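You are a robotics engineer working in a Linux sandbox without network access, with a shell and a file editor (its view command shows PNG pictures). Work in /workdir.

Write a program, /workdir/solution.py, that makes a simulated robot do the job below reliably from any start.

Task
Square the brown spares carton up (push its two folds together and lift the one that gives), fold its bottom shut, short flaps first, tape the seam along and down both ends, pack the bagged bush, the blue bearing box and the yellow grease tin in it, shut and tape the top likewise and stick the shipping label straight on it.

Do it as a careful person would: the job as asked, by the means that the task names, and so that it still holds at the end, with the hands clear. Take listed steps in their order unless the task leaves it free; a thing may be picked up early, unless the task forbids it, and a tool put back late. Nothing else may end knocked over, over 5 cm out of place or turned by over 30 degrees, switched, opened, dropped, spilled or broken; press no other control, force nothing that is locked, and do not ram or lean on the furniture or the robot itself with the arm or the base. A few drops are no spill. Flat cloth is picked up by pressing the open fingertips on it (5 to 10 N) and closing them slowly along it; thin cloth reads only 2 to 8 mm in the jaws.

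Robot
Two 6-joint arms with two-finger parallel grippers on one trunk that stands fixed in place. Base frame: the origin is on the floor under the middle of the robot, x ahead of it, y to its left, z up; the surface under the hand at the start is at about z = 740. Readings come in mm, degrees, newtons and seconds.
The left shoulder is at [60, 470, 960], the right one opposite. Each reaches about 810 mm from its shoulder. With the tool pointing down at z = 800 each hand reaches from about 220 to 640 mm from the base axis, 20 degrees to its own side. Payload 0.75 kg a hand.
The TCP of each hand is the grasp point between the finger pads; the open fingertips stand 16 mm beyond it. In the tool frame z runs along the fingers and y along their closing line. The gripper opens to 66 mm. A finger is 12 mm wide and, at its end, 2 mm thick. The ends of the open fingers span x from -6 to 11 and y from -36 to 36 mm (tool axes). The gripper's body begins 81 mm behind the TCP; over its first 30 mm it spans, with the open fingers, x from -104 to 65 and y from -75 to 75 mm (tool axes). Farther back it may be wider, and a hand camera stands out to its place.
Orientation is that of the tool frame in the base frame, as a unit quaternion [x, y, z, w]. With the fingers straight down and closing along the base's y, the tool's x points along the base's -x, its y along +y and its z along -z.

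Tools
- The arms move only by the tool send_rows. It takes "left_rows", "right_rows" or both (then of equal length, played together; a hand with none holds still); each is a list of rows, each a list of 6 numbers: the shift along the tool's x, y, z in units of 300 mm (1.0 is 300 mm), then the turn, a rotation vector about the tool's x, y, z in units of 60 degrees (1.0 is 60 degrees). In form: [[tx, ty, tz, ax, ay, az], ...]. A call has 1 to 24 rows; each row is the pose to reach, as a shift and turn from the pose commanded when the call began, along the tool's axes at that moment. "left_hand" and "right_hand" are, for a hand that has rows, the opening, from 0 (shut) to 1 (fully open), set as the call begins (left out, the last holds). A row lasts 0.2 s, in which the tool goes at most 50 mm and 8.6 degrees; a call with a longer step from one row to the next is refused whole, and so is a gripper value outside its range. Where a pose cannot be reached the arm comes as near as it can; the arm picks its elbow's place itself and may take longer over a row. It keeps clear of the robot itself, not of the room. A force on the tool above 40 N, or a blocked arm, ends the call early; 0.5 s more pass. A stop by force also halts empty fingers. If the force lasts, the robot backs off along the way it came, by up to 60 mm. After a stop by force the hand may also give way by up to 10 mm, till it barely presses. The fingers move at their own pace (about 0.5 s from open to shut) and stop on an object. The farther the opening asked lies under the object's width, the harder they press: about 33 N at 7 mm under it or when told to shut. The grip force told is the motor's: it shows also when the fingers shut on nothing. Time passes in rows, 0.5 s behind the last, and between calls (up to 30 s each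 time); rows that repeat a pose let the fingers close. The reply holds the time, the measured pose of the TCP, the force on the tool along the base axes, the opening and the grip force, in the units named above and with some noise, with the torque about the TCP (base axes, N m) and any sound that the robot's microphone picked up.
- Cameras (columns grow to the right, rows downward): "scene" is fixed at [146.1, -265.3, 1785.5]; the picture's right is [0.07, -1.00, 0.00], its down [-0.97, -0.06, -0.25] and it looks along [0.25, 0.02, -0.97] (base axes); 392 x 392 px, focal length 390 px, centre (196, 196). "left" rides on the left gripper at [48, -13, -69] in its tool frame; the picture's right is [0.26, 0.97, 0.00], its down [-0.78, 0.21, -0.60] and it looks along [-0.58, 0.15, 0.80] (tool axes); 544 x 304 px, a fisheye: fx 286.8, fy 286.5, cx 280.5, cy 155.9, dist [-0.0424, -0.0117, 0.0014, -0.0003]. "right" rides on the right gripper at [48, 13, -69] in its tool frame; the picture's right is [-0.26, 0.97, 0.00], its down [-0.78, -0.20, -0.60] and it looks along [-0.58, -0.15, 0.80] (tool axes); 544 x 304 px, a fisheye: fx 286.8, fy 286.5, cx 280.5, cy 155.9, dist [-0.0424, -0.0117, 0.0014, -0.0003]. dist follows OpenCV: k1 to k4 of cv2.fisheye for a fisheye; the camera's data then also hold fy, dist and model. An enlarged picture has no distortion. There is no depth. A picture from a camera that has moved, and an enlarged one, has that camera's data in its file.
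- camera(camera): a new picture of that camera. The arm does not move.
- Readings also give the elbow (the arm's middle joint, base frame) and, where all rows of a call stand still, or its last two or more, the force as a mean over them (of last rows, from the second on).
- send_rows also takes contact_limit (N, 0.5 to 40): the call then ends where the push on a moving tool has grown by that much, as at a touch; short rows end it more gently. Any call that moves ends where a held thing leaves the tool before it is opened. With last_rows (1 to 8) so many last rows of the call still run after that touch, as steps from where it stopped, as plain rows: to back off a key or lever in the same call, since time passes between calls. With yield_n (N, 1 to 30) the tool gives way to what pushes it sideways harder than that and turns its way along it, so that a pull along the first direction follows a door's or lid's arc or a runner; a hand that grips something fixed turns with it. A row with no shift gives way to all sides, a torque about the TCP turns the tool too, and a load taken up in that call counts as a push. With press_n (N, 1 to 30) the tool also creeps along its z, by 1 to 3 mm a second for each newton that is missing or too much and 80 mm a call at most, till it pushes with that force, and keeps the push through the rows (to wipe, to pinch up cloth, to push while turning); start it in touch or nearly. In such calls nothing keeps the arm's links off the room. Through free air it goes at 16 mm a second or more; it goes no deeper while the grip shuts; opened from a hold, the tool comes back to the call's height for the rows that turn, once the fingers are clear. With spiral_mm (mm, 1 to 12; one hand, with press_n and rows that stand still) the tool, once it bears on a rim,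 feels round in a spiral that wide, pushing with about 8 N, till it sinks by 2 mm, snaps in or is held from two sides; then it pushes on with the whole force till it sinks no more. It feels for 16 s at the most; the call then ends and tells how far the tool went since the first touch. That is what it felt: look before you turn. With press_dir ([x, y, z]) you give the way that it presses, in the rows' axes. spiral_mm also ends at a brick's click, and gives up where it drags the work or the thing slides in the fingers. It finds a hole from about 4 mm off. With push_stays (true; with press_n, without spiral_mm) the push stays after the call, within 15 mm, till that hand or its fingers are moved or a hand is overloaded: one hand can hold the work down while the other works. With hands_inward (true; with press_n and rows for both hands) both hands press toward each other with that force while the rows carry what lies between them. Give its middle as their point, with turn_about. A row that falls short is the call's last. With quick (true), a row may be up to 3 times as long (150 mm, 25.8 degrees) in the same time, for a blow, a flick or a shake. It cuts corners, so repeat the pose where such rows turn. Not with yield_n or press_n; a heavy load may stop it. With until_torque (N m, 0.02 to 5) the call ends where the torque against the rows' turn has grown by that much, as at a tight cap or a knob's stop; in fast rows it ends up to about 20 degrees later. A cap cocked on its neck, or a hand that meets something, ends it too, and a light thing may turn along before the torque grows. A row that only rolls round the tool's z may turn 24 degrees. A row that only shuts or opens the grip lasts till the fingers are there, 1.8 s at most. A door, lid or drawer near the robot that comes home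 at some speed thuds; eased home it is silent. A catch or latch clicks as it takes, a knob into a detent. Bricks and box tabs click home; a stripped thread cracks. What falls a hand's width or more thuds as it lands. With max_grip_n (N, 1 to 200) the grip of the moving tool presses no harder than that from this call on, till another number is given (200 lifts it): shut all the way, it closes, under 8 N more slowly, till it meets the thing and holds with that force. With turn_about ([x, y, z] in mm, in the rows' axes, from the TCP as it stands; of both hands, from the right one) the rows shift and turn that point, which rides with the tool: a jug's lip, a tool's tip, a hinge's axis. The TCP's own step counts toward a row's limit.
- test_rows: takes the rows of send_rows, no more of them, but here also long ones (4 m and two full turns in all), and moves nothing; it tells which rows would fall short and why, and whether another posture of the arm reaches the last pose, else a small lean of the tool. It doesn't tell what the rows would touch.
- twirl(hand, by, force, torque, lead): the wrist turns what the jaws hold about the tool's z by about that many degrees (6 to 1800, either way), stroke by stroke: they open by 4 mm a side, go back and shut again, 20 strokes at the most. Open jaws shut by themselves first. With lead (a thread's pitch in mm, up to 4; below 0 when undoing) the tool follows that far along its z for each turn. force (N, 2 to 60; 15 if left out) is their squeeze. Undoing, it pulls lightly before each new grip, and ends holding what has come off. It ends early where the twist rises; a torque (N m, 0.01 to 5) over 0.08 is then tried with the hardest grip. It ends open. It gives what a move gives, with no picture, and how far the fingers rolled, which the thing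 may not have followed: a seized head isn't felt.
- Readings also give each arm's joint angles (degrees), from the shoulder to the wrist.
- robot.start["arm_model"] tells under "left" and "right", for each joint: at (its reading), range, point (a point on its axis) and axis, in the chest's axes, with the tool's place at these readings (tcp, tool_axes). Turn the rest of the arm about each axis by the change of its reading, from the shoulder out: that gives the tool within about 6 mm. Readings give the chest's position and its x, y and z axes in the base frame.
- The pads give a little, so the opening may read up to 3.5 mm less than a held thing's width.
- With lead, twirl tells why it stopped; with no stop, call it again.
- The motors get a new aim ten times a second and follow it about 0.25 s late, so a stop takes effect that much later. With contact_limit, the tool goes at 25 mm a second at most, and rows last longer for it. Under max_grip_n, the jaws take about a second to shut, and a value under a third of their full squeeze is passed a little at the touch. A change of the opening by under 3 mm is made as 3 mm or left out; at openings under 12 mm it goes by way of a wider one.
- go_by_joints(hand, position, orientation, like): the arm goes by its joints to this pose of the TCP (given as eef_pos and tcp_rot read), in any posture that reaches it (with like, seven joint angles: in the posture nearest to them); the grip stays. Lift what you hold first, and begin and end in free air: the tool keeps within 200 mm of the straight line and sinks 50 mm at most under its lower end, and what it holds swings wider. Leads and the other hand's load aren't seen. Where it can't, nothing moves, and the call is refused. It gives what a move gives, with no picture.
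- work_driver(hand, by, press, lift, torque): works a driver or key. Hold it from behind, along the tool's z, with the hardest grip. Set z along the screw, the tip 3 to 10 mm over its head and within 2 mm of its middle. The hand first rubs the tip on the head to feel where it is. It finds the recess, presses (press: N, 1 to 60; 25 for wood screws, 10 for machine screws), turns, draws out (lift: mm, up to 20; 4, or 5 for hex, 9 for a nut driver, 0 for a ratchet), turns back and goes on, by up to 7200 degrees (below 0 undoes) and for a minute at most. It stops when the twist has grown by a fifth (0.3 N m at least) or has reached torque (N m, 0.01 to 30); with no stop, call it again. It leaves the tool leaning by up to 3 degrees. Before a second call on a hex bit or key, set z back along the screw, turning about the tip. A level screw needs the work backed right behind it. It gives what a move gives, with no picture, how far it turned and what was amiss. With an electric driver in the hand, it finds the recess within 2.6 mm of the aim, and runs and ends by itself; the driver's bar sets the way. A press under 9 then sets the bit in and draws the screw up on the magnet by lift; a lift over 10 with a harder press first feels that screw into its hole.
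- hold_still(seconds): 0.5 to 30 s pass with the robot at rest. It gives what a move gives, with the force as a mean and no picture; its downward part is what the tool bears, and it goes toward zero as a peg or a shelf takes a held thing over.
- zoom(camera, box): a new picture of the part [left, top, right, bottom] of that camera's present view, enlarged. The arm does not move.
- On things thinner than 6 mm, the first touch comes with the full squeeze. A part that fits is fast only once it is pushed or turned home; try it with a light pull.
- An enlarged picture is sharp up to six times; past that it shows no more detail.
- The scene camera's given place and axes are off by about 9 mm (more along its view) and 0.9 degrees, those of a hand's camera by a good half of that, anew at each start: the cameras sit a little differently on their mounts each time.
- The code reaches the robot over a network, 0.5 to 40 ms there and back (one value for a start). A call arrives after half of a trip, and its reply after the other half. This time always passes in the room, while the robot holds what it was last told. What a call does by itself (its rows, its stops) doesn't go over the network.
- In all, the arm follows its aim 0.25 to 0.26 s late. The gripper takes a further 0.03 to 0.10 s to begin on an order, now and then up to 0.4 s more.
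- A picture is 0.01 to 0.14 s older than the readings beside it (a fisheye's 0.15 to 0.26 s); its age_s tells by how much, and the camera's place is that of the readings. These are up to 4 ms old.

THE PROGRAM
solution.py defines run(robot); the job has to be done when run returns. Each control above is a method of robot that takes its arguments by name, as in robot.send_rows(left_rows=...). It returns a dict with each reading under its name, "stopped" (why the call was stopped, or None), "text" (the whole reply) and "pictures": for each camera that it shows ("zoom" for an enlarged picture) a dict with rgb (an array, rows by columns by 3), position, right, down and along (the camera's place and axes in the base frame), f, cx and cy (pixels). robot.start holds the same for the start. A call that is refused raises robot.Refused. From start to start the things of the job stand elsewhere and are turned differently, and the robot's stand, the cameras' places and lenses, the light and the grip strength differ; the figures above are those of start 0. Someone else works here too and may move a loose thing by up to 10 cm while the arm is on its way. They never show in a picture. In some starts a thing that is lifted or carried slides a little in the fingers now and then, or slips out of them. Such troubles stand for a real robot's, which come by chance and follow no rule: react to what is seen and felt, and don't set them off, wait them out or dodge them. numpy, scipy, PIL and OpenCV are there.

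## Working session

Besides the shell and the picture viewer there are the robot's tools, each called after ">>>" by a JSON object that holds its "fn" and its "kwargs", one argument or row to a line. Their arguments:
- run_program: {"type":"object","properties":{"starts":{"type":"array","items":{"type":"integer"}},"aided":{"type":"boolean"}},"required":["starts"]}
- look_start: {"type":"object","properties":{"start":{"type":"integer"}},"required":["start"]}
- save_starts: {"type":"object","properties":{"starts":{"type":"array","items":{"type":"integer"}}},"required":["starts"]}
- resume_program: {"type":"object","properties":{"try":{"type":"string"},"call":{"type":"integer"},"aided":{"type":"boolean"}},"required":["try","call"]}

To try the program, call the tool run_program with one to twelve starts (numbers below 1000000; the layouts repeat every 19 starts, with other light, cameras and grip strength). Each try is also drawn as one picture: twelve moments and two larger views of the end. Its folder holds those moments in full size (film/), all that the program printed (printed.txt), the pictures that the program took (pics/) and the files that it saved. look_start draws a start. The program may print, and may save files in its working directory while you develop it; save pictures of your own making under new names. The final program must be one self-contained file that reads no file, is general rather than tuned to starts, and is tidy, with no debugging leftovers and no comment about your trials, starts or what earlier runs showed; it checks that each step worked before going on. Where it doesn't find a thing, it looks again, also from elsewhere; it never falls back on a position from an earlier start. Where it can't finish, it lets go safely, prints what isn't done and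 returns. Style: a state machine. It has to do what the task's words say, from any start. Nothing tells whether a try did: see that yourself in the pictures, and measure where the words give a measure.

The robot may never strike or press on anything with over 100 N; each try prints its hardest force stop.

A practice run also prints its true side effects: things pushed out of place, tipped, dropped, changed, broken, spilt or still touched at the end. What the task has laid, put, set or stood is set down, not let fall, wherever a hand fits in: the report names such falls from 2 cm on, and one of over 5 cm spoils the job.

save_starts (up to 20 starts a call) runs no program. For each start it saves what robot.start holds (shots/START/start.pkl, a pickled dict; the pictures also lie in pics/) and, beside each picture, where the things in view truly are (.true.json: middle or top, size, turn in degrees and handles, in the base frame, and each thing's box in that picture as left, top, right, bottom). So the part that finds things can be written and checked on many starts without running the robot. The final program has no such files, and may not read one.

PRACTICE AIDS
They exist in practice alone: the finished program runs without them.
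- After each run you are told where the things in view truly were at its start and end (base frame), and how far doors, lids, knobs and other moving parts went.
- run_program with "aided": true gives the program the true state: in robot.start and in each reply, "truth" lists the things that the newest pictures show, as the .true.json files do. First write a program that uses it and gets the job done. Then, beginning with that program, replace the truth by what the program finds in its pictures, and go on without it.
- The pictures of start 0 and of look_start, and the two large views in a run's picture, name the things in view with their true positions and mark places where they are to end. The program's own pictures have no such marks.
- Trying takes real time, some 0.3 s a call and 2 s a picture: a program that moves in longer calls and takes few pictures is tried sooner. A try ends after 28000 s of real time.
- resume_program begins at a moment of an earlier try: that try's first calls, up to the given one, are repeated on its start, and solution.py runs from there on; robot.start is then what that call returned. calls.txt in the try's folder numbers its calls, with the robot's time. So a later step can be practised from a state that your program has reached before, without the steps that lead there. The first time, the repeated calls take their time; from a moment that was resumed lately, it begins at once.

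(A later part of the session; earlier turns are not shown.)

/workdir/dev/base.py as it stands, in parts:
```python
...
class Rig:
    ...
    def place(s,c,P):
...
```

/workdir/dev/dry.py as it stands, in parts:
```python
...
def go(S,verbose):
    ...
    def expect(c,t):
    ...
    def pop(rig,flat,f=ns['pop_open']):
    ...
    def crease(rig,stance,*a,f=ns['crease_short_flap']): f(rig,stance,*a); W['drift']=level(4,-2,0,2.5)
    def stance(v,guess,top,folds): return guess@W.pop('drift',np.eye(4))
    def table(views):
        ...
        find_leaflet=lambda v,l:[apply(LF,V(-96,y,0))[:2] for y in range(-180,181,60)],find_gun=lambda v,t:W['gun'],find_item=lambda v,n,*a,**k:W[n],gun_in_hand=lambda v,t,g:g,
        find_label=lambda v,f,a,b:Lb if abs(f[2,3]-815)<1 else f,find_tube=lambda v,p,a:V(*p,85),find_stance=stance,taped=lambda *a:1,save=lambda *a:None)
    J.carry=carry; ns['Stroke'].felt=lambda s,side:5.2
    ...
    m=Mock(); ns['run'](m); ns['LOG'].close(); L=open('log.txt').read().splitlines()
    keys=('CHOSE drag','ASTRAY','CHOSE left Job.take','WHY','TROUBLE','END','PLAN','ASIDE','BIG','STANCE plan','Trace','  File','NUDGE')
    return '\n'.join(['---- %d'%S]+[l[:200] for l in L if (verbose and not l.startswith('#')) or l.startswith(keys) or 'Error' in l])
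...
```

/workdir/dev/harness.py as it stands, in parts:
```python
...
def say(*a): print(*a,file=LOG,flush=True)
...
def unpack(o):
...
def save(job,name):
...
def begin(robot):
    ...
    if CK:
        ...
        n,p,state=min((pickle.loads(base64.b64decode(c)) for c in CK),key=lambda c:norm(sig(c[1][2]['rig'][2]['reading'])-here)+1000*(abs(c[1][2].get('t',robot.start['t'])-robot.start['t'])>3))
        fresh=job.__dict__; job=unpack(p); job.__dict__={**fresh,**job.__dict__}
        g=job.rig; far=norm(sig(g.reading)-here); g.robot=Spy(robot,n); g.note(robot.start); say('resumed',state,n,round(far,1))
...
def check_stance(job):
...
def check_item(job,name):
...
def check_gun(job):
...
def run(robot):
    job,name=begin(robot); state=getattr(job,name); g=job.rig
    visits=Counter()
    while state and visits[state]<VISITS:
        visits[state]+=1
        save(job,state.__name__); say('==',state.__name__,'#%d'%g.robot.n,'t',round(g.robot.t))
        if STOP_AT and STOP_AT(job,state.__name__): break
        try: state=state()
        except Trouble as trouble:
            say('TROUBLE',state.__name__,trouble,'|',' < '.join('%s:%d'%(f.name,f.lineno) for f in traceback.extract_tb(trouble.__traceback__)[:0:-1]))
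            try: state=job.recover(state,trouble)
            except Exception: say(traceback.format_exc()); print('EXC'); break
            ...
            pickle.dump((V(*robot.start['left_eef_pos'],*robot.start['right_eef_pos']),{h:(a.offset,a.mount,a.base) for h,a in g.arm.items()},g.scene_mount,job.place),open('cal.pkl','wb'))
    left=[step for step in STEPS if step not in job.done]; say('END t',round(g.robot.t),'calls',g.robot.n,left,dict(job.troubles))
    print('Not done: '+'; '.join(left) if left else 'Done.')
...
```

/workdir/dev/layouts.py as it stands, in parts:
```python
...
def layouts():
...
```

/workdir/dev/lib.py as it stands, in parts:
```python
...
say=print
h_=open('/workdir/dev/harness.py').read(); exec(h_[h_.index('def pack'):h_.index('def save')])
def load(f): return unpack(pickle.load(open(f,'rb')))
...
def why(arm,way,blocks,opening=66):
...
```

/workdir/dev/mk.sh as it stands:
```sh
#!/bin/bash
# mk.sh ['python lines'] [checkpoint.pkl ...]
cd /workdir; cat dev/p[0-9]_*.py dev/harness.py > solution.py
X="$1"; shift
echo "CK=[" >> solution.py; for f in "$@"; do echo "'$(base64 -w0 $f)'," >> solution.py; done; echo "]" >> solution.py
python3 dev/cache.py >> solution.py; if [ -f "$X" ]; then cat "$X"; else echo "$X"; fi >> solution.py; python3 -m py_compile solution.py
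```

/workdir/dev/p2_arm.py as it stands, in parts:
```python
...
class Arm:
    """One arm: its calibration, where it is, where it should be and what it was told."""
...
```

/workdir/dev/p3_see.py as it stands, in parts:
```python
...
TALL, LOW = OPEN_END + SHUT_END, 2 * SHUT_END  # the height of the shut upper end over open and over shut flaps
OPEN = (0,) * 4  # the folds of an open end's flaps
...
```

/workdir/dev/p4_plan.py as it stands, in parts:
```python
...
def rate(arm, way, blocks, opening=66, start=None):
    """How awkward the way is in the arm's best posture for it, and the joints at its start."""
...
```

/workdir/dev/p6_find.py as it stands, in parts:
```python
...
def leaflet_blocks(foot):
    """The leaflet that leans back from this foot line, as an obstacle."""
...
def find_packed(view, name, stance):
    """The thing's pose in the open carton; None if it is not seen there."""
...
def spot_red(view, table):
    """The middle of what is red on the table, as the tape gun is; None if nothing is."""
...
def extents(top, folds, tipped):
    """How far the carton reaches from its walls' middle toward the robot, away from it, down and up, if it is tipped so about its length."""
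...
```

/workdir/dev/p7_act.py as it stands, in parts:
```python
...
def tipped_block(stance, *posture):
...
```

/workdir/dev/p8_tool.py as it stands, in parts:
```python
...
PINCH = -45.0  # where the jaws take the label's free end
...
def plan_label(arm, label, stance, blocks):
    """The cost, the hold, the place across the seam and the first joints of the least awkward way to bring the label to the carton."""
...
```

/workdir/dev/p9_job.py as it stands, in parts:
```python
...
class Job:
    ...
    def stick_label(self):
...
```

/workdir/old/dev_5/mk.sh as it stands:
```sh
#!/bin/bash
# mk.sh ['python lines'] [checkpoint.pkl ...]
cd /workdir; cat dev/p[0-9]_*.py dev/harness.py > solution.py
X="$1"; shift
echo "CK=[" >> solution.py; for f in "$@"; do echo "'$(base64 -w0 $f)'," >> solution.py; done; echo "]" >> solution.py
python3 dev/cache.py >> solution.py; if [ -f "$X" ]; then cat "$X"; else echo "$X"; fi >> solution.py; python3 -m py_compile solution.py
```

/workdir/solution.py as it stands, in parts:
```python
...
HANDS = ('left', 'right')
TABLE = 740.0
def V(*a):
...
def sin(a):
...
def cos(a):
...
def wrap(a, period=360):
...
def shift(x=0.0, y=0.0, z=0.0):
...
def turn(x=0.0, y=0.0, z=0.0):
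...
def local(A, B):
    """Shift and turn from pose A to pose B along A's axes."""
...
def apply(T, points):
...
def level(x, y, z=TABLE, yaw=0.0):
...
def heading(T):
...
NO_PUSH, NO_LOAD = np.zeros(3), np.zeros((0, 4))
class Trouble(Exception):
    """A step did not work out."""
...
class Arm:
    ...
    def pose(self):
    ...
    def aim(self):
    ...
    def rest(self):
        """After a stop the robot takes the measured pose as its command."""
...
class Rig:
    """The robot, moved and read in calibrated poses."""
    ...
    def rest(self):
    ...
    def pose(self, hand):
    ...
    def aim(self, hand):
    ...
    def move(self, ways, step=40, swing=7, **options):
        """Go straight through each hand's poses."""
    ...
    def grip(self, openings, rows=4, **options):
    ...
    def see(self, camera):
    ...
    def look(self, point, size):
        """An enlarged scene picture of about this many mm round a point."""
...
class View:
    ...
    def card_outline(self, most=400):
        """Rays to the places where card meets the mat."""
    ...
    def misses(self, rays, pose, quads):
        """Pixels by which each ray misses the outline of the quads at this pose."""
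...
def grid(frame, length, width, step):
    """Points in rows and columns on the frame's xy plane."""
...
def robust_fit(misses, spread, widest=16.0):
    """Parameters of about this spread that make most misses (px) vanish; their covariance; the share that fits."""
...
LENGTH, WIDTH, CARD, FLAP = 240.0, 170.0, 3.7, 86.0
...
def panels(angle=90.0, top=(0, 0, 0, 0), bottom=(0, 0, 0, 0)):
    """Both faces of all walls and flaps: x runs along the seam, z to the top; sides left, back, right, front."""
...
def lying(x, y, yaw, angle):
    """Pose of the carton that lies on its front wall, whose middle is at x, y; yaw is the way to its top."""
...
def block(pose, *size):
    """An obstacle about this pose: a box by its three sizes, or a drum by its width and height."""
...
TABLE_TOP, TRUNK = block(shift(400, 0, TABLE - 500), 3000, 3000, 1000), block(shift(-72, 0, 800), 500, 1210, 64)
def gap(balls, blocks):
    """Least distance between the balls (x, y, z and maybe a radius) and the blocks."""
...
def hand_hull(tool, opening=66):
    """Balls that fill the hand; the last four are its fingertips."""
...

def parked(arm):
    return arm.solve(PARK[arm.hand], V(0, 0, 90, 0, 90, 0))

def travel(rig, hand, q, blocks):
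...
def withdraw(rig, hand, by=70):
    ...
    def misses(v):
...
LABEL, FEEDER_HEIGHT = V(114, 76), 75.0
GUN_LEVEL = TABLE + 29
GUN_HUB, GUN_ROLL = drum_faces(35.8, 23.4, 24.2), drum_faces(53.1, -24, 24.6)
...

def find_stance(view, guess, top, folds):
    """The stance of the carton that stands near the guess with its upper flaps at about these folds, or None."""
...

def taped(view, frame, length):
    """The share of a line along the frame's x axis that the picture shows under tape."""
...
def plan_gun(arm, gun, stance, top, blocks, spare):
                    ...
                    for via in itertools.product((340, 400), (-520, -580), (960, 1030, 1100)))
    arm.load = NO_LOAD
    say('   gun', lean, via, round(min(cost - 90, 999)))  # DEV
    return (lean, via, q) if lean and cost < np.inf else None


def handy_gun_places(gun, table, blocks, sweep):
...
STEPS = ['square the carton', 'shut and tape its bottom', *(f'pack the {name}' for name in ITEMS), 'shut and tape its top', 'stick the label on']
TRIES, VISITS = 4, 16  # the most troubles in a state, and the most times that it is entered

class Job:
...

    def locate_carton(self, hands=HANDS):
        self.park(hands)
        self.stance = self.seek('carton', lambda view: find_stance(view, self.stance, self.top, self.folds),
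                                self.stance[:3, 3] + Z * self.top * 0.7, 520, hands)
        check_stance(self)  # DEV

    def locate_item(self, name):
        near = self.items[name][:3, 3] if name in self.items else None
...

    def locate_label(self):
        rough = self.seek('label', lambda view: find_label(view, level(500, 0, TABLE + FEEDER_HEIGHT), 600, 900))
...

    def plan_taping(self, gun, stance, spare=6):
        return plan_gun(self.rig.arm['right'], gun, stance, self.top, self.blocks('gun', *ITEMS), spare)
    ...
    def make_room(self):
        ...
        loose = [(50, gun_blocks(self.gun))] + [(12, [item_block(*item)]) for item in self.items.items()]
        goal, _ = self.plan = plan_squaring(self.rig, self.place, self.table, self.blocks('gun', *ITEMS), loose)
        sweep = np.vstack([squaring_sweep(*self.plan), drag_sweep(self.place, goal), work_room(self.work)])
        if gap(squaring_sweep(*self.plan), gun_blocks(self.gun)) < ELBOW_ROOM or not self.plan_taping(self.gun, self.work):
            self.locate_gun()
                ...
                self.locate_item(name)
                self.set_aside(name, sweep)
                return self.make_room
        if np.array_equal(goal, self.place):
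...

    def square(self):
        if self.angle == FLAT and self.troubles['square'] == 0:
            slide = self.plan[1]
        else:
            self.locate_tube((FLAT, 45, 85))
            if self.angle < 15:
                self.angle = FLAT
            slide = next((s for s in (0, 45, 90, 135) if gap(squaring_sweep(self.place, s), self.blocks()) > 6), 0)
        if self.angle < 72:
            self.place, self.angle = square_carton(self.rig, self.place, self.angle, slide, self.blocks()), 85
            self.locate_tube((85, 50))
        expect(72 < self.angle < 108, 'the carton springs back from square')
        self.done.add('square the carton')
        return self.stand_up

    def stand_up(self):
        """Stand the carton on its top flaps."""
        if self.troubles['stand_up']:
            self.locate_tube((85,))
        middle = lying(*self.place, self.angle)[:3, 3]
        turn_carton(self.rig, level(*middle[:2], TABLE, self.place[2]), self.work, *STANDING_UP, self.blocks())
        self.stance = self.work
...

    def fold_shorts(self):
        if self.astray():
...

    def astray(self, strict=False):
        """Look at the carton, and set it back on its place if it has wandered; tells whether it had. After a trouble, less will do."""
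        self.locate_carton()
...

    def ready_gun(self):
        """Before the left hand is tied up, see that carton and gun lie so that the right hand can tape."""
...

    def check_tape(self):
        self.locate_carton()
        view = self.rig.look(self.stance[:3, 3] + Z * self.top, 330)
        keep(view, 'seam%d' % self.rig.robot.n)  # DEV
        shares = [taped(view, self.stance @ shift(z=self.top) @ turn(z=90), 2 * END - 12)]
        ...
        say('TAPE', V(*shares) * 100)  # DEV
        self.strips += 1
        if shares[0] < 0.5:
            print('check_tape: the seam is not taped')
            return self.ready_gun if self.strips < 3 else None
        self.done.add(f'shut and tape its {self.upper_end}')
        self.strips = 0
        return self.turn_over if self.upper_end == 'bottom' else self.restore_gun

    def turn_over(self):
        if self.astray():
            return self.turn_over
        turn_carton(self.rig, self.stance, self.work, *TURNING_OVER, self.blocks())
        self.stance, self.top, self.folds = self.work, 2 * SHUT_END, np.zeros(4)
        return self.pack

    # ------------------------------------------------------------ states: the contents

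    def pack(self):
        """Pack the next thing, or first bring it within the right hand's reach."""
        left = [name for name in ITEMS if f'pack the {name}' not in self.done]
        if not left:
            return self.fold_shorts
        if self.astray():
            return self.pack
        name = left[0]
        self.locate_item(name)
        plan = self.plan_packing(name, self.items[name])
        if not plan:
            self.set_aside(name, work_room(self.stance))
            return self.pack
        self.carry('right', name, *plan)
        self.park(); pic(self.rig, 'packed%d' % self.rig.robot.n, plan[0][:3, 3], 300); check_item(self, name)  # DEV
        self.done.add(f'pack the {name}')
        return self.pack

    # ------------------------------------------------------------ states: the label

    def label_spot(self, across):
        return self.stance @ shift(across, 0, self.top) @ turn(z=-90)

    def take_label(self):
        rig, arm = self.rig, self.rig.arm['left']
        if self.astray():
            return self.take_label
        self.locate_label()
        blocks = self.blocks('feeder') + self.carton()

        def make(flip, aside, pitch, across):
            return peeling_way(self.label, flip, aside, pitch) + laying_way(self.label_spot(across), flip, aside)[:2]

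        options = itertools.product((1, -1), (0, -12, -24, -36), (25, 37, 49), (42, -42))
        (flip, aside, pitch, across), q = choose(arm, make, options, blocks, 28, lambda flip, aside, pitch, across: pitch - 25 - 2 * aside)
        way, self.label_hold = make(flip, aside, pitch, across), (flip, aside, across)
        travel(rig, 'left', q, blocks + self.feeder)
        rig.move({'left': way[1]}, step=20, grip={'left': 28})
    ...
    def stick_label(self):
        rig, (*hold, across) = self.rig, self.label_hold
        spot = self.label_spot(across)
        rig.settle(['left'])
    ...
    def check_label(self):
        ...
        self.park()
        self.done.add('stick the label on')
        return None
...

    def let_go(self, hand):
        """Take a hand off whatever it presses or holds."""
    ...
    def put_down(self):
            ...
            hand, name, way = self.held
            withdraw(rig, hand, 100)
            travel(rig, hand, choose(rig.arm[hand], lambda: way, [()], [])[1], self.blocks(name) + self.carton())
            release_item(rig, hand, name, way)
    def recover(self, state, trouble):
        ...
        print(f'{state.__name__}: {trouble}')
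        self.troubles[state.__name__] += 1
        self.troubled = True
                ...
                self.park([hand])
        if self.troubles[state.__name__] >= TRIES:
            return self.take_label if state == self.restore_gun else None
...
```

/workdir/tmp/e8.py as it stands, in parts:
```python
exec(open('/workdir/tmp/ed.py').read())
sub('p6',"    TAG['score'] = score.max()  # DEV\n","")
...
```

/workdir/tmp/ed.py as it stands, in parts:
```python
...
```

```bash
cd /workdir && grep -H -B4 -A1 "TROUBLE \(pack\|make_room\|take_label\) stopped.*held thing" runs/07[03]_start*/log.txt | cut -c1-230 | grep -v "TRUTH\|stance err" | head -70
```

```text
runs/073_start1/log.txt-ASIDE blue bearing box left [312.6 190.1] [348. 188.]
runs/073_start1/log.txt-   ITEM blue b [314. 190.] err [-1.9 -1. ] 0 z [740.0, 762.0] tilt 0
runs/073_start1/log.txt-#461 at l p [316 186 765] e [ 1.6 -1.4  1.5] F [1 0 1] w 66.1 q [ 49  28 113  -3  38 -25]
runs/073_start1/log.txt-  STOP #463 stopped in row 5 (left hand): the held thing left the tool; the commanded pose is now the measured one
runs/073_start1/log.txt:TROUBLE pack stopped in row 5 (left hand): the held thing left the tool; the commanded pose is now the measured one | order:249 < play:303 < move:278 < grasp_item:1756 < carry:1939 < set_aside:1952 < pack:2
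runs/073_start1/log.txt-== pack #466 t 718
--
runs/073_start11/log.txt-CHOSE left Job.take_label.make [ -1. -36.  49.  42.] 169 [ 55.  44.  63. -34.  43. 149.]
runs/073_start11/log.txt-  STOP #501 stopped in row 4 (left hand): the held thing left the tool; the commanded pose is now the measured one
runs/073_start11/log.txt:TROUBLE take_label stopped in row 4 (left hand): the held thing left the tool; the commanded pose is now the measured one | order:249 < play:303 < stay:306 < grip:321 < take_label:2211
runs/073_start11/log.txt-== take_label #504 t 857
--
runs/073_start11/log.txt-CHOSE left Job.take_label.make [ -1. -36.  49.  42.] 157 [ 52.  44.  63. -28.  38. 137.]
runs/073_start11/log.txt-  STOP #527 stopped in row 5 (left hand): the held thing left the tool; the commanded pose is now the measured one
runs/073_start11/log.txt:TROUBLE take_label stopped in row 5 (left hand): the held thing left the tool; the commanded pose is now the measured one | order:249 < play:303 < move:278 < take_label:2212
runs/073_start11/log.txt-== take_label #530 t 900
--
runs/073_start11/log.txt-CHOSE left Job.take_label.make [ -1. -36.  49.  42.] 158 [ 52.  45.  61. -28.  39. 137.]
runs/073_start11/log.txt-  STOP #540 stopped in row 5 (left hand): the held thing left the tool; the commanded pose is now the measured one
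runs/073_start11/log.txt:TROUBLE take_label stopped in row 5 (left hand): the held thing left the tool; the commanded pose is now the measured one | order:249 < play:303 < move:278 < take_label:2212
runs/073_start11/log.txt-== take_label #543 t 919
--
runs/073_start11/log.txt-CHOSE left Job.take_label.make [ -1. -36.  49.  42.] 157 [ 52.  45.  61. -28.  39. 137.]
runs/073_start11/log.txt-  STOP #553 stopped in row 5 (left hand): the held thing left the tool; the commanded pose is now the measured one
runs/073_start11/log.txt:TROUBLE take_label stopped in row 5 (left hand): the held thing left the tool; the commanded pose is now the measured one | order:249 < play:303 < move:278 < take_label:2212
runs/073_start11/log.txt-END t 939 calls 556 ['stick the label on'] {'take_label': 4}
--
runs/073_start17/log.txt-CHOSE left Job.take_label.make [ -1. -36.  49.  42.] 155 [ 52.  41.  68. -14.  34. 116.]
runs/073_start17/log.txt-  STOP #536 stopped in row 5 (left hand): the held thing left the tool; the commanded pose is now the measured one
runs/073_start17/log.txt:TROUBLE take_label stopped in row 5 (left hand): the held thing left the tool; the commanded pose is now the measured one | order:249 < play:303 < stay:306 < grip:321 < take_label:2211
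runs/073_start17/log.txt-== take_label #539 t 923
--
runs/073_start8/log.txt-ASIDE blue bearing box right [393.9 -93.8] [380.  92.]
runs/073_start8/log.txt-   ITEM blue b [395. -92.] err [-1.2  2.7] 2 z [740.0, 762.0] tilt 0
runs/073_start8/log.txt-#98 at r p [394 -96 761] e [-0.9 -2.1 -2.2] F [-1 -1  2] w 66.0 q [  37   41   93   44   43 -108]
runs/073_start8/log.txt-  STOP #103 stopped in row 6 (right hand): the held thing left the tool; the commanded pose is now the measured one
runs/073_start8/log.txt:TROUBLE make_room stopped in row 6 (right hand): the held thing left the tool; the commanded pose is now the measured one | order:249 < play:303 < jump:329 < travel:714 < carry:1940 < set_aside:1952 < make_
runs/073_start8/log.txt-== make_room #107 t 143
--
runs/073_start8/log.txt-CARRY right yellow grease tin 118 [ 65.  35.  84.  20.  36. -44.] [ 47.  17.  80. -15. 107. 139.]
runs/073_start8/log.txt-   ITEM yellow [288. 166.] err [ 1.8 16.9] 0 z [740.0, 770.0] tilt 0
runs/073_start8/log.txt-#415 at r p [288 167 768] e [-0.1  0.9  1.4] F [-2 -4  1] w 65.6 q [ 67  66  39  14  50 -36]
runs/073_start8/log.txt-  STOP #422 stopped in row 4 (right hand): the held thing left the tool; the commanded pose is now the measured one
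runs/073_start8/log.txt:TROUBLE pack stopped in row 4 (right hand): the held thing left the tool; the commanded pose is now the measured one | order:249 < play:303 < move:278 < release_item:1762 < carry:1941 < pack:2184
runs/073_start8/log.txt-TRAVEL right room -40 2
```

```bash
cd /workdir && cat > tmp/e1.py <<'EOF'
exec(open('/workdir/tmp/ed.py').read())
between('p6','def find_stance','def taped','''def find_stance(view, guess, top, folds, tipped):
    """The stance of the carton that is expected near the guess in this posture, and how far it is tipped; None if it is not seen."""
    lower = OPEN if top == TALL else (90,) * 4
    rays, loose = view.card_outline(), np.where(np.less(folds, 45), 6, 0.01)

    def fit(start, tipping):
        seat = shift(z=extents(top, folds, tipping)[2]) @ turn(y=tipping) @ turn(z=90)
        change, _, share = robust_fit(lambda v: view.misses(rays, start @ level(*v[:2], 0, v[2]) @ seat, panels(90 + v[3], folds + v[4:], lower)),
                                      (25, 25, 10, 3, *loose), 30)
        return share - 0.07 * (tipping != tipped), start @ level(*change[:2], 0, change[2]), tipping

    if len(rays) < 100:
        return None
    fits = [fit(guess, tipped)]
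    if fits[0][0] < 0.7:
        fits += [fit(guess @ level(70 * cos(a), 70 * sin(a), 0, yaw), tipped) for a in range(0, 360, 60) for yaw in (-15, 15)]
    if fits[0][0] < 0.92:
        postures = {0, -90} if extents(top, folds, 0)[2] == extents(top, folds, 0)[3] else {0, -90, -180, 90}
        fits += [fit(guess @ shift(x), other) for other in postures - {tipped} for x in (0, -50, 50)]
    share, stance, tipping = max(fits, key=lambda entry: entry[0])
    say('   STANCE', stance[:2, 3], round(heading(stance), 1), 'share %.2f' % share, len(rays), 'TIPPED %d' % tipping if tipping else '')  # DEV
    return (stance, tipping) if share > (0.5 if tipping == tipped else 0.65) else None


''')
between('p9','TRIES, VISITS','    def park','''TRIES, VISITS = 5, 20  # within a step: the most troubles in a state, and the most times that it is entered


class Job:
    """The state machine: each state looks, acts, checks and returns the next state."""

    def __init__(self, robot):
        self.rig = Rig(robot)
        self.calibrated = False
        self.done, self.visits, self.troubles, self.troubled = set(), Counter(), Counter(), False
        self.table = self.label = self.gun = None
        self.leaflet, self.feeder, self.items = [], [], {}
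        self.place, self.angle, self.slide = None, FLAT, None  # the lying carton, and how far it is to slide in the squaring
        self.stance, self.work = None, None  # the squared carton, and where it should stand
        self.top, self.folds, self.tipped = TALL, np.zeros(4), -90  # the height and the flaps of the end that is next, and its tipping
        self.gun_home = None  # where the gun lay before it was first touched
        self.stroke = None  # while the gun is in the hand: where it was taken, its transit and its lean on the last wall
        self.held = None  # hand, name and way back of a thing to pack
        self.label_hold = None
        self.strips = 0

    def finish(self, step):
        self.done.add(step)
        self.visits, self.troubles = Counter(), Counter()

    # ------------------------------------------------------------ what stands where

    @property
    def posture(self):
        return self.top, self.folds, self.tipped

    @property
    def unpacked(self):
        return [name for name in ITEMS if f'pack the {name}' not in self.done]

    def blocks(self, *without):
        """The obstacles on the table besides the carton."""
        things = {name: [item_block(name, pose)] for name, pose in self.items.items() if not in_carton(pose)}
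        things.update(leaflet=self.leaflet, feeder=self.feeder, gun=[] if self.gun is None else gun_blocks(self.gun))
        return [part for name, parts in things.items() if name not in without for part in parts]

    def carton(self):
        if self.stance is not None:
            return [tipped_block(self.stance, *self.posture)]
        return [] if self.place is None else [tube_block(self.place, self.angle)]

''')
between('p9','    def locate_carton','    def locate_item','''    def locate_carton(self, hands=HANDS):
        self.park(hands)
        self.stance, self.tipped = self.seek('carton', lambda view: find_stance(view, self.stance, *self.posture),
                                             self.stance[:3, 3] + Z * self.top * 0.7, 520, hands)
        check_stance(self)  # DEV

''')
between('p9','    def locate_label','    def plan_taping','''    def locate_contents(self):
        """Tick off what lies in the open carton, and find the rest. What was set down in there and is nowhere else, lies hidden."""
        view = self.rig.look(self.stance[:3, 3] + 40 * Z, 330)
        for name in self.unpacked:
            found = find_packed(view, name, self.stance)
            if found is not None:
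                self.items[name] = found
                check_item(self, name)  # DEV
            elif in_carton(self.items[name]):
                with suppress(Trouble):
                    self.locate_item(name)
            else:
                self.locate_item(name)
            if in_carton(self.items[name]):
                self.finish(f'pack the {name}')

    def locate_label(self):
        rough = self.seek('label', lambda view: find_label(view, level(500, 0, TABLE + FEEDER_HEIGHT), 600, 900))
        self.label = self.seek('label', lambda view: find_label(view, rough, 240, 240), rough[:3, 3], 260)
        self.feeder = [block(self.label @ shift(26, 0, -FEEDER_HEIGHT / 2), 118, 120, FEEDER_HEIGHT), block(self.label, *LABEL, 4)]

    def locate_gun(self):
        """Find the gun, and look at it from close above until it lies in the picture's middle."""
        point = None if self.gun is None else apply(self.gun, GUN_MIDDLE)
        for _ in range(4):
            if point is None:
                point = self.seek('tape gun', lambda view: spot_red(view, self.table), hands=['right'])
            view = look_from(self.rig, 'right', point, FROM_ABOVE, 330, self.blocks() + self.carton())
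            self.gun, aim = find_gun(view, self.table), point
            point = spot_red(view, self.table) if self.gun is None else apply(self.gun, GUN_MIDDLE)
            if self.gun is not None and norm((point - aim)[:2]) < 60:
                check_gun(self)  # DEV
                return
        raise Trouble('the tape gun is not to be made out')

    # ------------------------------------------------------------ moving things

    def free_spots(self, name, sweep):
        """Places on the table for a thing, clear of the sweep and of all else; first those which both hands reach best."""
        blocks, spots = [TRUNK, *self.blocks(name), *self.carton()], []
        for spot in grid(level(380, 100), 320, 400, 20).reshape(-1, 3):
            room = min(gap(np.r_[spot + 20 * Z, 36][None], blocks), gap(sweep, [item_block(name, shift(*spot))]) - 10)
            if room > 15 and inside(self.table, spot) > 36 and norm(spot - self.items[name][:3, 3]) > 25:
                spots.append((norm(spot[:2] - V(320, 90)) + 4 * max(0, 45 - room), *spot[:2]))
        return [level(x, y, TABLE, 15 + 30 * (rank % 3)) for rank, (_, x, y) in enumerate(sorted(spots))]

    def plan_packing(self, name, source):
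        """The cost of packing a thing from this place, its berth (another's, if its own is taken) and the plan or None."""
        stance = self.work if self.stance is None else self.stance
        packed = [item_block(*item) for item in self.items.items() if in_carton(item[1])]
        berth = max((stance @ BERTHS[other] for other in (name, *ITEMS)), key=lambda T: min(gap(T[None, :3, 3] + 10 * Z, packed), 20))
        cost, plan = plan_carry(self.rig.arm['right'], name, source, berth, self.blocks(name) + open_carton(stance, LOW + FLAP - CARD))
        return cost, berth, plan

    def carry(self, hand, name, target, plan):
        """Take a thing from its place to the target; a close look puts it right between the jaws."""
        rig, source, ((pick, above), (put, over)) = self.rig, self.items[name], plan
        travel(rig, hand, above, self.blocks() + self.carton())
        rig.grip({hand: 66}, 2)
        seen = find_item(rig.see(hand), name, self.table, source)
        if seen is not None:
            self.items[name], off, across = seen, (seen - source)[:3, 3], (source @ pick)[:3, 1]
            check_item(self, name)  # DEV
            expect(norm(off) < 30, f'the {name} has been moved')
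            source = shift(*across * (off @ across)) @ source @ turn(z=(name == BOX) * wrap(heading(seen) - heading(source), 90))
        way = item_way(hand, name, source, pick, True)
        self.held = hand, name, way
        grasp_item(rig, hand, name, way)
        travel(rig, hand, over, self.blocks(name) + self.carton())
        release_item(rig, hand, name, item_way(hand, name, target, put, False))
        self.held, self.items[name] = None, target

    def set_aside(self, name, sweep, handy):
        """Move a thing to a free spot; if handy, to one from which it can be packed. Tells whether there was one."""
        source, spots = self.items[name], self.free_spots(name, sweep)
        if handy:
            costs = V(*(self.plan_packing(name, spot)[0] + rank for rank, spot in enumerate(spots[:45])))
            spots = [spots[rank] for rank in np.argsort(costs) if costs[rank] < np.inf]
        for spot in spots[:12] if handy else spots[:96:8]:
            plans = {hand: plan_carry(self.rig.arm[hand], name, source, spot, self.blocks(name) + self.carton()) for hand in HANDS}
            hand = min(HANDS, key=lambda hand: plans[hand][0])
            if plans[hand][1]:
                say('ASIDE', name, hand, source[:2, 3], spot[:2, 3], handy)  # DEV
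                self.carry(hand, name, spot, plans[hand][1])
                return True
        return False

    def set_upright(self):
        turn_carton(self.rig, self.stance, self.work, self.posture, self.blocks())
        self.stance, self.tipped = self.work, 0

    def astray(self, strict=False):
        """Look at the carton, and set it back if it has wandered or tipped; tells whether it had. After a trouble, less will do."""
        self.locate_carton()
        off, (far, askew), self.troubled = local(self.work, self.stance), (12, 4) if strict or self.troubled else (45, 15), False
        if not self.tipped and norm(off[:2]) < far and abs(off[5] - 2) < askew:
            return False
        say('ASTRAY', off, self.tipped)  # DEV
        self.set_upright()
        return True

''')
sub('p9','''        goal, _ = self.plan = plan_squaring(self.rig, self.place, self.table, self.blocks('gun', *ITEMS), loose)
        sweep = np.vstack([squaring_sweep(*self.plan), drag_sweep(self.place, goal), work_room(self.work)])
        if gap(squaring_sweep(*self.plan), gun_blocks(self.gun)) < ELBOW_ROOM or not self.plan_taping(self.gun, self.work):''','''        goal, self.slide = plan_squaring(self.rig, self.place, self.table, self.blocks('gun', *ITEMS), loose)
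        sweep = np.vstack([squaring_sweep(goal, self.slide), drag_sweep(self.place, goal), work_room(self.work)])
        if gap(squaring_sweep(goal, self.slide), gun_blocks(self.gun)) < ELBOW_ROOM or not self.plan_taping(self.gun, self.work):''')
sub('p9','''                self.set_aside(name, sweep)
                return self.make_room''','''                expect(self.set_aside(name, sweep, True) or self.set_aside(name, sweep, False), f'the {name} cannot be moved')
                return self.make_room''')
between('p9','    def square(self)','    def fold_shorts','''    def square(self):
        slide, self.slide = self.slide, None
        if slide is None:
            self.locate_tube((FLAT, 45, 85))
            if self.angle < 15:
                self.angle = FLAT
            slide = next((s for s in (0, 45, 90, 135) if gap(squaring_sweep(self.place, s), self.blocks()) > 6), 0)
        if self.angle < 72:
            self.place, self.angle = square_carton(self.rig, self.place, self.angle, slide, self.blocks()), 85
            self.locate_tube((85, 50))
        expect(72 < self.angle < 108, 'the carton springs back from square')
        self.stance = level(*lying(*self.place, self.angle)[:2, 3], TABLE, self.place[2])
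        self.finish('square the carton')
        return self.stand_up

    def stand_up(self):
        """Stand the carton on its top flaps."""
        self.set_upright()
        return self.fold_shorts

''')
between('p9','    def astray(self, strict=False):\n        """Look at the carton, and set it back on its place','    def ready_gun','')
sub('p9','''    def check_tape(self):
        self.locate_carton()
''','''    def check_tape(self):
        if self.astray():
            return self.check_tape
''')
between('p9','        self.strips += 1','    # ------------------------------------------------------------ states: the label','''        self.strips += 1
        if shares[0] > 0.85 and min(shares) > 0.6:
            self.finish('shut and tape its ' + ('bottom' if self.top == TALL else 'top'))
        else:
            print('check_tape: the tape does not cover the seam and both ends')
            if self.strips < 3:
                return self.ready_gun
            if shares[0] < 0.5:
                return None
        self.strips = 0
        return self.turn_over if self.top == TALL else self.restore_gun

    def turn_over(self):
        self.top, self.folds, self.tipped = LOW, np.zeros(4), -180
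        self.set_upright()
        return self.pack

    # ------------------------------------------------------------ states: the contents

    def pack(self):
        """Pack the next thing, or first bring it within the right hand's reach."""
        if self.astray():
            return self.pack
        self.locate_contents()
        for name in self.unpacked:
            _, berth, plan = self.plan_packing(name, self.items[name])
            if plan:
                self.carry('right', name, berth, plan)
            if plan or self.set_aside(name, work_room(self.stance), True):
                return self.pack
        expect(not self.unpacked, 'the hands find no way to pack the rest')
        return self.fold_shorts

''')
between('p9','    def label_spot','        travel(rig, \'left\', q, blocks + self.feeder)','''    def take_label(self):
        rig = self.rig
        if self.astray():
            return self.take_label
        self.locate_label()
        blocks = self.blocks('feeder')
        cost, (flip, aside, pitch, across), q = plan_label(rig.arm['left'], self.label, self.stance, blocks)
        say('LABEL plan', round(min(cost, 999)), flip, aside, pitch, across)  # DEV
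        expect(q is not None, 'the left arm finds no clear way to the label')
        way = peeling_way(self.label, flip, aside, pitch) + laying_way(label_spot(self.stance, across), flip, aside)[:1]
        self.label_hold, blocks = (flip, aside, across), blocks + self.carton()
''')
sub('p9','spot = self.label_spot(across)','spot = label_spot(self.stance, across)')
sub('p9',"self.done.add('stick the label on')","self.finish('stick the label on')")
sub('p9','''        arm.load = NO_LOAD
        if arm.pose[2, 3] < TABLE + 300:
            withdraw(rig, hand)
''','''        arm.load = NO_LOAD
        self.lift_out(hand)
        if arm.pose[2, 3] < TABLE + 300:
            withdraw(rig, hand)
''')
sub('p9','''    def let_go(self, hand):''','''    def lift_out(self, hand):
        """Raise a hand that is in the carton straight out of it."""
        here = self.rig.aim(hand)
        if self.stance is not None and gap(hand_hull(here)[-2:, :3], self.carton()) < -8:
            with suppress(Trouble):
                self.rig.move({hand: shift(z=TABLE + self.top + FLAP + 10 - here[2, 3]) @ here}, step=20)

    def let_go(self, hand):''')
sub('p9','''            withdraw(rig, hand, 100)
''','''            self.lift_out(hand)
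            withdraw(rig, hand, 100)
''')
between('p9','        self.troubles[state.__name__] += 1',None,'''        self.troubles[state] += 1
        self.troubled = True
        with suppress(Trouble):
            self.put_down()
        self.stroke = self.held = None
        for hand in HANDS[::-1]:
            self.let_go(hand)
            with suppress(Trouble):
                self.park([hand])
        if self.troubles[state] >= TRIES:
            return self.take_label if state == self.restore_gun else None
        return {self.stand_up: self.fold_shorts, self.fold_longs: self.ready_gun, self.take_gun: self.ready_gun, self.tape: self.check_tape,
                self.return_gun: self.check_tape, self.turn_over: self.pack, self.stick_label: self.check_label}.get(state, state)


def run(robot):
    job = Job(robot)
    state = job.survey
    while state and job.visits[state] < VISITS:
        job.visits[state] += 1
        try:
            state = state()
        except Trouble as trouble:
            state = job.recover(state, trouble)
    left = [step for step in STEPS if step not in job.done]
    print('Not done: ' + '; '.join(left) if left else 'Done.')
''')
sub('p9','self.troubles[state] += 1','self.troubles[state.__name__] += 1')
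sub('p9','self.troubles[state] >= TRIES','self.troubles[state.__name__] >= TRIES')
sub('p9','job.visits[state]','job.visits[state.__name__]',0)
sub('p6','GUN_LEVEL = TABLE + 29','GUN_LEVEL, GUN_MIDDLE = TABLE + 29, V(-30, -10, 0)')
h=open('/workdir/dev/harness.py').read()
h=h.replace("    visits=Counter()\n    while state and visits[state]<VISITS:\n        visits[state]+=1\n","    every=Counter()\n    while state and job.visits[state.__name__]<VISITS:\n        job.visits[state.__name__]+=1\n")
h=h.replace("        except Trouble as trouble:\n","        except Trouble as trouble:\n            every[state.__name__]+=1\n").replace("dict(job.troubles))","dict(every))")
h=h.replace("fresh=job.__dict__; job=unpack(p); job.__dict__={**fresh,**job.__dict__}","fresh=job.__dict__; job=unpack(p); old='tipped' not in job.__dict__; job.__dict__={**fresh,**job.__dict__}\n        if old:\n            job.tipped=0 if job.stance is not None else -90; job.top=TALL if job.top>150 else LOW; job.slide=job.plan and job.plan[1]")
open('/workdir/dev/harness.py','w').write(h)
d=open('/workdir/dev/dry.py').read()
d=d.replace("def stance(v,guess,top,folds): return guess@W.pop('drift',np.eye(4))","def stance(v,guess,top,folds,tipped): return guess@W.pop('drift',np.eye(4)),tipped")
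d=d.replace("find_stance=stance,","find_stance=stance,find_packed=lambda v,n,s:W[n] if in_carton(W[n]) else None,spot_red=lambda v,t:apply(W['gun'],GUN_MIDDLE),")
d=d.replace("'CHOSE left Job.take'","'LABEL plan'")
open('/workdir/dev/dry.py','w').write(d)
EOF
python3 tmp/e1.py && dev/mk.sh '' && python3 -m pyflakes solution.py 2>/dev/null | head; time timeout 560 python3 dev/dry.py 0,12,17,10 | cut -c1-170
```

```text
---- 0
STANCE plan [ 355. -185.] 29 20
PLAN [ 386. -213.   11.] -> [ 386. -213.   11.] 65 room, cost (9, 145)
ASIDE blue bearing box left [350. 136.] [320.  80.] True
ASIDE yellow grease tin left [474. 160.] [320.  80.] True
LABEL plan 130 1 -24 37 41
END t 774 calls 488 [] {}
---- 12
STANCE plan [ 325. -215.] 21 109
TROUBLE make_room there is no room to square the carton | expect:117 < expect:37 < plan_squaring:1182 < _ps:10 < make_room:2126
END t 13 calls 25 ['square the carton', 'shut and tape its bottom', 'pack the bagged bush', 'pack the blue bearing box', 'pack the yellow grease tin', 'shut and tape its 
---- 17
STANCE plan [ 370. -185.] 30 23
PLAN [ 406. -205.    9.] -> [ 340. -215.    0.] 0 room, cost (23, 170)
ASIDE bagged bush left [307. -25.] [300. 100.] True
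STANCE plan [ 370. -185.] 30 23
PLAN [ 406. -205.    9.] -> [ 340. -215.    0.] 0 room, cost (23, 158)
CHOSE drag [ 340. -215.    0.] (26, (-35, 75, 30, -65, 1)) (18, (0, -190, 0, 0, 1))
STANCE plan [ 370. -185.] 30 23
PLAN [ 342.  -217.     0.5] -> [ 342.  -217.     0.5] 0 room, cost (29, 66)
ASIDE blue bearing box left [303. 199.] [300. 120.] True
LABEL plan 204 1 -36 25 -41
END t 813 calls 507 [] {}
---- 10
STANCE plan [ 400. -180.] 32 88
PLAN [ 470. -245.    0.] -> [ 400. -215.    0.] 0 room, cost (10, 187)
ASIDE bagged bush left [431.  41.] [320.  80.] True
STANCE plan [ 400. -180.] 32 88
PLAN [ 470. -245.    0.] -> [ 400. -215.    0.] 0 room, cost (10, 175)
CHOSE drag [ 400. -215.    0.] (14, (0, -85.0, 0, 0, 1))
STANCE plan [ 400. -180.] 32 88
PLAN [ 402.  -217.     0.5] -> [ 402.  -217.     0.5] 0 room, cost (15, 92)
ASIDE blue bearing box left [551. 107.] [320.  80.] True
ASIDE yellow grease tin left [454. 125.] [320.  80.] True
LABEL plan 204 1 -24 25 -41
END t 832 calls 526 [] {}
real	0m43.937s
user	1m23.906s
sys	0m0.236s
```

```bash
cd /workdir && ls shots/12/pics; python3 -c "
from PIL import Image
im=Image.open('shots/12/pics/000_scene.png').resize((900,900),Image.LANCZOS); im.save('tmp/a.png')"; python3 - <<'EOF'
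import pickle
T=pickle.load(open('/workdir/dev/layouts.pkl','rb'))
for s in range(19):
    t=T[s]; l=t['shipping label']; c=t['brown spares carton']; lf=t.get('carton leaflet')
    print(s,'carton',[round(x) for x in c['centre'][:2]],c['yaw']+90,'label',[round(x) for x in l['centre'][:2]],l['yaw']+90,'leaflet',lf and ([round(x) for x in lf['centre'][:2]],lf['yaw']+90))
EOF
```

```text
000_left.json
000_left.png
000_left.true.json
000_right.json
000_right.png
000_right.true.json
000_scene.json
000_scene.png
000_scene.true.json
0 carton [386, -213] 11.0 label [515, 11] 15.0 leaflet ([740, -391], -5.0)
1 carton [407, -162] -21.0 label [418, 45] -1.0 leaflet ([727, -214], 4.0)
2 carton [354, -200] -9.0 label [454, 10] -3.0 leaflet ([643, -319], -1.0)
3 carton [420, -95] 0.0 label [550, 130] 0.0 leaflet None
4 carton [344, -136] 10.0 label [480, 119] -14.0 leaflet None
5 carton [420, -195] 0.0 label [550, 30] 0.0 leaflet None
6 carton [370, -195] 0.0 label [500, 30] 0.0 leaflet None
7 carton [420, -145] 0.0 label [550, 80] 0.0 leaflet None
8 carton [355, -274] 13.0 label [486, 5] -7.0 leaflet ([711, -316], 1.0)
9 carton [329, -169] 5.0 label [499, 36] 13.0 leaflet ([691, -328], -6.0)
10 carton [470, -245] 0.0 label [600, -20] 0.0 leaflet ([859, -350], 0.0)
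11 carton [453, -194] 1.0 label [588, 9] 19.0 leaflet None
12 carton [278, -240] 1.0 label [378, 24] 16.0 leaflet ([620, -392], -1.0)
13 carton [370, -145] 0.0 label [500, 80] 0.0 leaflet None
14 carton [402, -238] -9.0 label [540, 14] -13.0 leaflet ([787, -298], -2.0)
15 carton [320, -45] 0.0 label [450, 180] 0.0 leaflet None
16 carton [390, -258] 3.0 label [589, -56] -9.0 leaflet None
17 carton [406, -205] 9.0 label [559, -54] -3.0 leaflet ([759, -300], 0.0)
18 carton [380, -111] 10.0 label [535, 135] -30.0 leaflet ([723, -277], -11.0)
```

View /workdir/tmp/a.png

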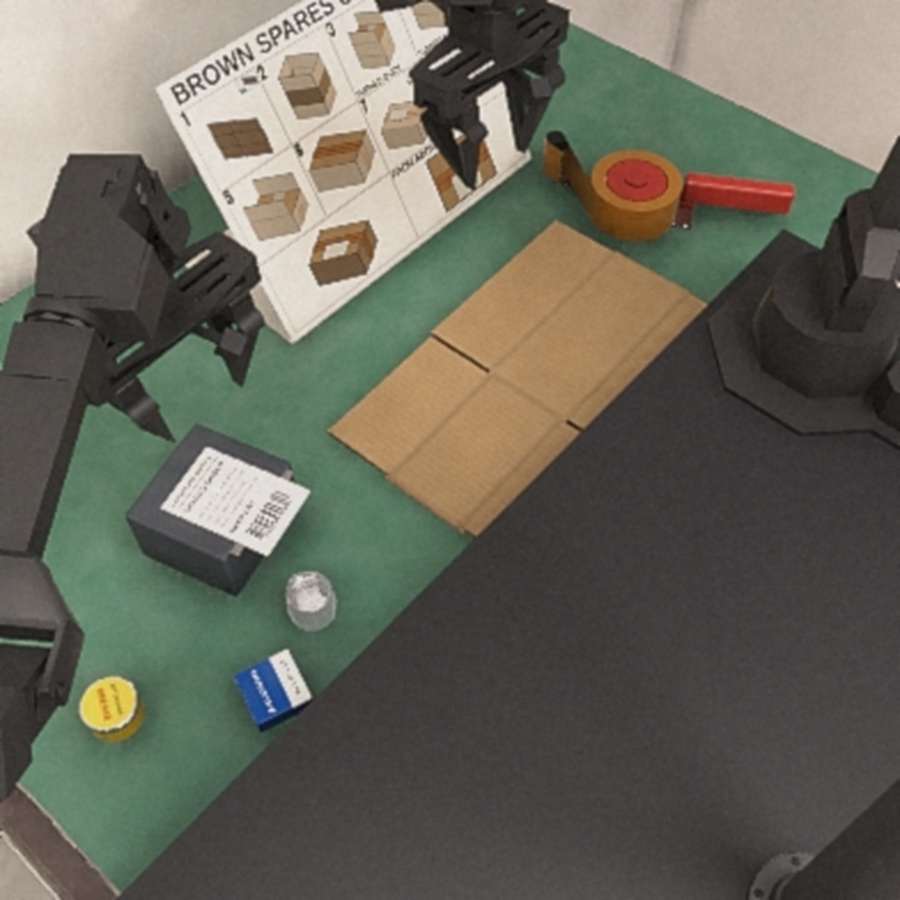

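```bash
cd /workdir && cat > tmp/l12.py <<'EOF'
exec(open('/workdir/dev/lib.py').read())
say=lambda *a:None
arm=Arm('left')
L=level(378,24,815,16)
LF=level(620,-392,TABLE,-1); leaf=leaflet_blocks([apply(LF,V(-96,y,0))[:2] for y in range(-180,181,60)])
for flip in (1,-1):
  for pitch in (25,37,49):
    for aside in (0,-24,-36,-50,-65):
        w=peeling_way(L,flip,aside,pitch)
        print(flip,pitch,aside,round(min(999,rate(arm,w,leaf,28)[0])),why(arm,w,leaf,28))
EOF
python3 tmp/l12.py
```

```text
1 25 0 999 room -20(b1@2/12) jolt 4@1 marg 14(q2@2) q5 80 q3 63 | room -20(b1@2/12) jolt 4@1 marg 9(q5@11) q5 80 q3 63
1 25 -24 999 room -24(b1@3/13) jolt 5@11 marg 26(q2@3) q5 60 q3 93 | room -24(b1@3/13) jolt 5@11 marg 26(q2@3) q5 60 q3 93
1 25 -36 999 room -21(b1@2/12) jolt 6@10 marg 29(q2@2) q5 55 q3 105 | room -21(b1@2/12) jolt 6@10 marg 29(q2@2) q5 55 q3 105
1 25 -50 999 room -13(b1@1/12) jolt 7@10 marg 30(q2@2) q5 47 q3 117 | room -13(b1@1/12) jolt 7@10 marg 30(q2@2) q5 47 q3 117
1 25 -65 999 room -16(b1@3/13) jolt 5@9 marg 10(q4@5) q5 42 q3 122 | room -16(b1@3/13) jolt 5@9 marg 28(q2@5) q5 42 q3 122
1 37 0 999 room -14(b1@3/13) jolt 4@11 marg 19(q2@3) q5 74 q3 60 | room -14(b1@3/13) jolt 4@11 marg 8(q6@12) q5 74 q3 60
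1 37 -24 999 room -21(b1@2/12) jolt 6@0 marg 31(q2@2) q5 49 q3 92 | room -21(b1@2/12) jolt 6@0 marg 23(q6@11) q5 49 q3 92
1 37 -36 999 room -22(b1@3/13) jolt 7@10 marg 34(q2@3) q5 43 q3 104 | room -22(b1@3/13) jolt 7@10 marg 33(q6@12) q5 43 q3 104
1 37 -50 999 room -15(b1@2/12) jolt 9@10 marg 34(q2@4) q5 37 q3 116 | room -15(b1@2/12) jolt 9@10 marg 34(q2@4) q5 37 q3 116
1 37 -65 999 room -2(b1@2/13) jolt 6@11 marg 6(q4@5) q5 34 q3 123 | room -2(b1@2/13) jolt 6@11 marg 31(q2@5) q5 34 q3 123
1 49 0 47 room 12(b1@3/13) jolt 4@11 marg 23(q2@3) q5 69 q3 58 | room 12(b1@3/13) jolt 4@11 marg 3(q6@12) q5 69 q3 58
1 49 -24 83 room 4(b1@3/13) jolt 5@9 marg 36(q2@3) q5 39 q3 90 | room 4(b1@3/13) jolt 5@9 marg 15(q6@12) q5 39 q3 90
1 49 -36 999 room -6(b1@3/13) jolt 8@5 marg 38(q2@5) q5 31 q3 102 | room -6(b1@3/13) jolt 8@5 marg 25(q6@12) q5 31 q3 102
1 49 -50 999 room -12(b1@3/13) jolt 12@11 marg 29(q4@5) q5 28 q3 114 | room -12(b1@3/13) jolt 12@11 marg 38(q2@5) q5 28 q3 114
1 49 -65 999 room -4(b1@2/12) jolt 7@1 marg -0(q4@4) q5 25 q3 123 | room -4(b1@2/12) jolt 7@1 marg 34(q2@4) q5 25 q3 123
-1 25 0 999 room -22(b1@3/13) jolt 4@11 marg 14(q6@12) q5 80 q3 65 | room -22(b1@3/13) jolt 4@11 marg 9(q5@12) q5 80 q3 65
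-1 25 -24 999 room -23(b1@3/13) jolt 5@11 marg 26(q2@3) q5 60 q3 95 | room -23(b1@3/13) jolt 5@11 marg 26(q2@3) q5 60 q3 95
-1 25 -36 999 room -20(b1@3/13) jolt 6@11 marg 29(q2@3) q5 55 q3 107 | room -20(b1@3/13) jolt 6@11 marg 29(q2@3) q5 55 q3 107
-1 25 -50 999 room -10(b1@3/13) jolt 7@11 marg 30(q2@3) q5 47 q3 118 | room -10(b1@2/13) jolt 7@11 marg 30(q2@3) q5 47 q3 118
-1 25 -65 999 room -18(b1@3/13) jolt 5@9 marg 9(q4@5) q5 42 q3 122 | room -18(b1@3/13) jolt 5@9 marg 28(q2@5) q5 42 q3 122
-1 37 0 999 room -14(b1@3/13) jolt 4@11 marg 9(q6@12) q5 73 q3 63 | room -14(b1@3/13) jolt 4@11 marg 12(q5@12) q5 73 q3 63
-1 37 -24 999 room -22(b1@2/12) jolt 6@0 marg 23(q6@11) q5 49 q3 93 | room -22(b1@2/12) jolt 6@0 marg 32(q2@2) q5 49 q3 93
-1 37 -36 999 room -21(b1@3/13) jolt 7@10 marg 34(q6@12) q5 43 q3 105 | room -21(b1@3/13) jolt 7@10 marg 34(q2@3) q5 43 q3 105
-1 37 -50 999 room -13(b1@2/12) jolt 9@10 marg 33(q4@4) q5 37 q3 117 | room -13(b1@2/12) jolt 9@10 marg 34(q2@4) q5 37 q3 117
-1 37 -65 999 room -2(b1@3/13) jolt 6@11 marg 5(q4@5) q5 34 q3 123 | room -2(b1@3/13) jolt 6@11 marg 31(q2@5) q5 34 q3 123
-1 49 0 57 room 12(b1@3/13) jolt 4@11 marg 4(q6@12) q5 68 q3 60 | room 12(b1@3/13) jolt 4@11 marg 14(q5@12) q5 68 q3 60
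-1 49 -24 96 room 2(b1@2/12) jolt 7@1 marg 16(q6@11) q5 38 q3 92 | room 2(b1@2/12) jolt 7@1 marg 36(q2@2) q5 38 q3 92
-1 49 -36 999 room -8(b1@3/13) jolt 8@5 marg 26(q6@12) q5 31 q3 104 | room -8(b1@3/13) jolt 8@5 marg 39(q2@5) q5 31 q3 104
-1 49 -50 999 room -12(b1@3/13) jolt 12@11 marg 28(q4@5) q5 27 q3 115 | room -12(b1@3/13) jolt 12@11 marg 38(q2@5) q5 27 q3 115
-1 49 -65 999 room -1(b1@2/12) jolt 7@1 marg -1(q4@4) q5 26 q3 123 | room -1(b1@2/12) jolt 7@1 marg 33(q2@4) q5 26 q3 123
```

```bash
cd /workdir && cat > tmp/lab2.py <<'EOF'
exec(open('/workdir/dev/lib.py').read())
say=lambda *a:None
for f in sorted(glob.glob('runs/0[67]*_start*/label.pkl')):
    d=os.path.dirname(f); cks=sorted(glob.glob(d+'/ck_*stick_label.pkl'))
    if not cks: continue
    v=load(f); job=unpack(pickle.load(open(cks[-1],'rb'))[1])
    if not job.label_hold or len(job.label_hold)!=3: continue
    spot=label_spot(job.stance,job.label_hold[2]); H=spot@shift(PINCH+25,0,110)@turn(y=39)@shift(-PINCH)
    s=find_label(v,H,200,160)
    t={t['name']:t for t in v.truth}.get('shipping label')
    end=[l for l in open(d+'/log.txt') if l.startswith('LABEL ') or 'LABEL true' in l]
    print(d[5:],job.label_hold,'seen',None if s is None else local(H,s)[[0,1,5]],'true',t and apply(inv(H),t['centre']),t and round(wrap(t['yaw']-heading(spot),90)),t and t['tilt'],'END',end[-1].strip()[:60] if end else '')
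    # feeder views
    ck=sorted(glob.glob(d+'/ck_*take_label.pkl'))
EOF
python3 tmp/lab2.py
```

```text
069_start14 (1, -12, -42) seen None true [-0.5  2.2  3.9] -3 39 END LABEL true [-42.   -4.8  -3. ] -1 0 [845.0, 848.0]
070_start0 (1, -12, 42) seen None true [ 2.9 -0.4  5.3] -2 38 END LABEL true [39.3 -6.  -4. ] -1 0 [844.0, 845.0]
070_start5 (1, 0, -42) seen [-2.  -3.5  0. ] true [-2.3 -6.1 -2.7] 1 39 END LABEL true [-46.4  -0.4  -4. ] 1 0 [845.0, 846.0]
070_start7 (-1, -12, -42) seen None true [-5.9  0.2 -0.5] -2 39 END LABEL true [-42.4  -0.   -4. ] -2 0 [845.0, 846.0]
073_start4 (1, 0, -42) seen [-1.5 -2.  -0. ] true [-6.7 -0.  -2.4] 1 39 END LABEL true [-39.    1.6  -4. ] 1 0 [845.0, 846.0]
073_start6 (1, 0, -42) seen [2.5 1.5 0. ] true [-3.   2.3  1.8] 0 39 END LABEL true [-36.8  -4.7  -4. ] 0 0 [845.0, 846.0]
073_start9 (1, 0, -42) seen [-0.8  2.3  1.1] true [ 4.3 -1.9 -1.2] 1 39 END LABEL true [-45.4  -6.4  -4. ] 1 0 [845.0, 846.0]
```

```bash
cd /workdir && python3 - <<'EOF'
from PIL import Image
fs=['069_start14','070_start0','070_start7','073_start4']
W=Image.new('RGB',(1400,350+200))
for i,f in enumerate(fs):
    W.paste(Image.open(f'runs/{f}/label.png').resize((350,350)),(350*i,0))
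    W.paste(Image.open(f'runs/{f}/label_l.png').resize((350,196)),(350*i,352))
W.save('tmp/a.png')
EOF
```

```text
(no output)
```

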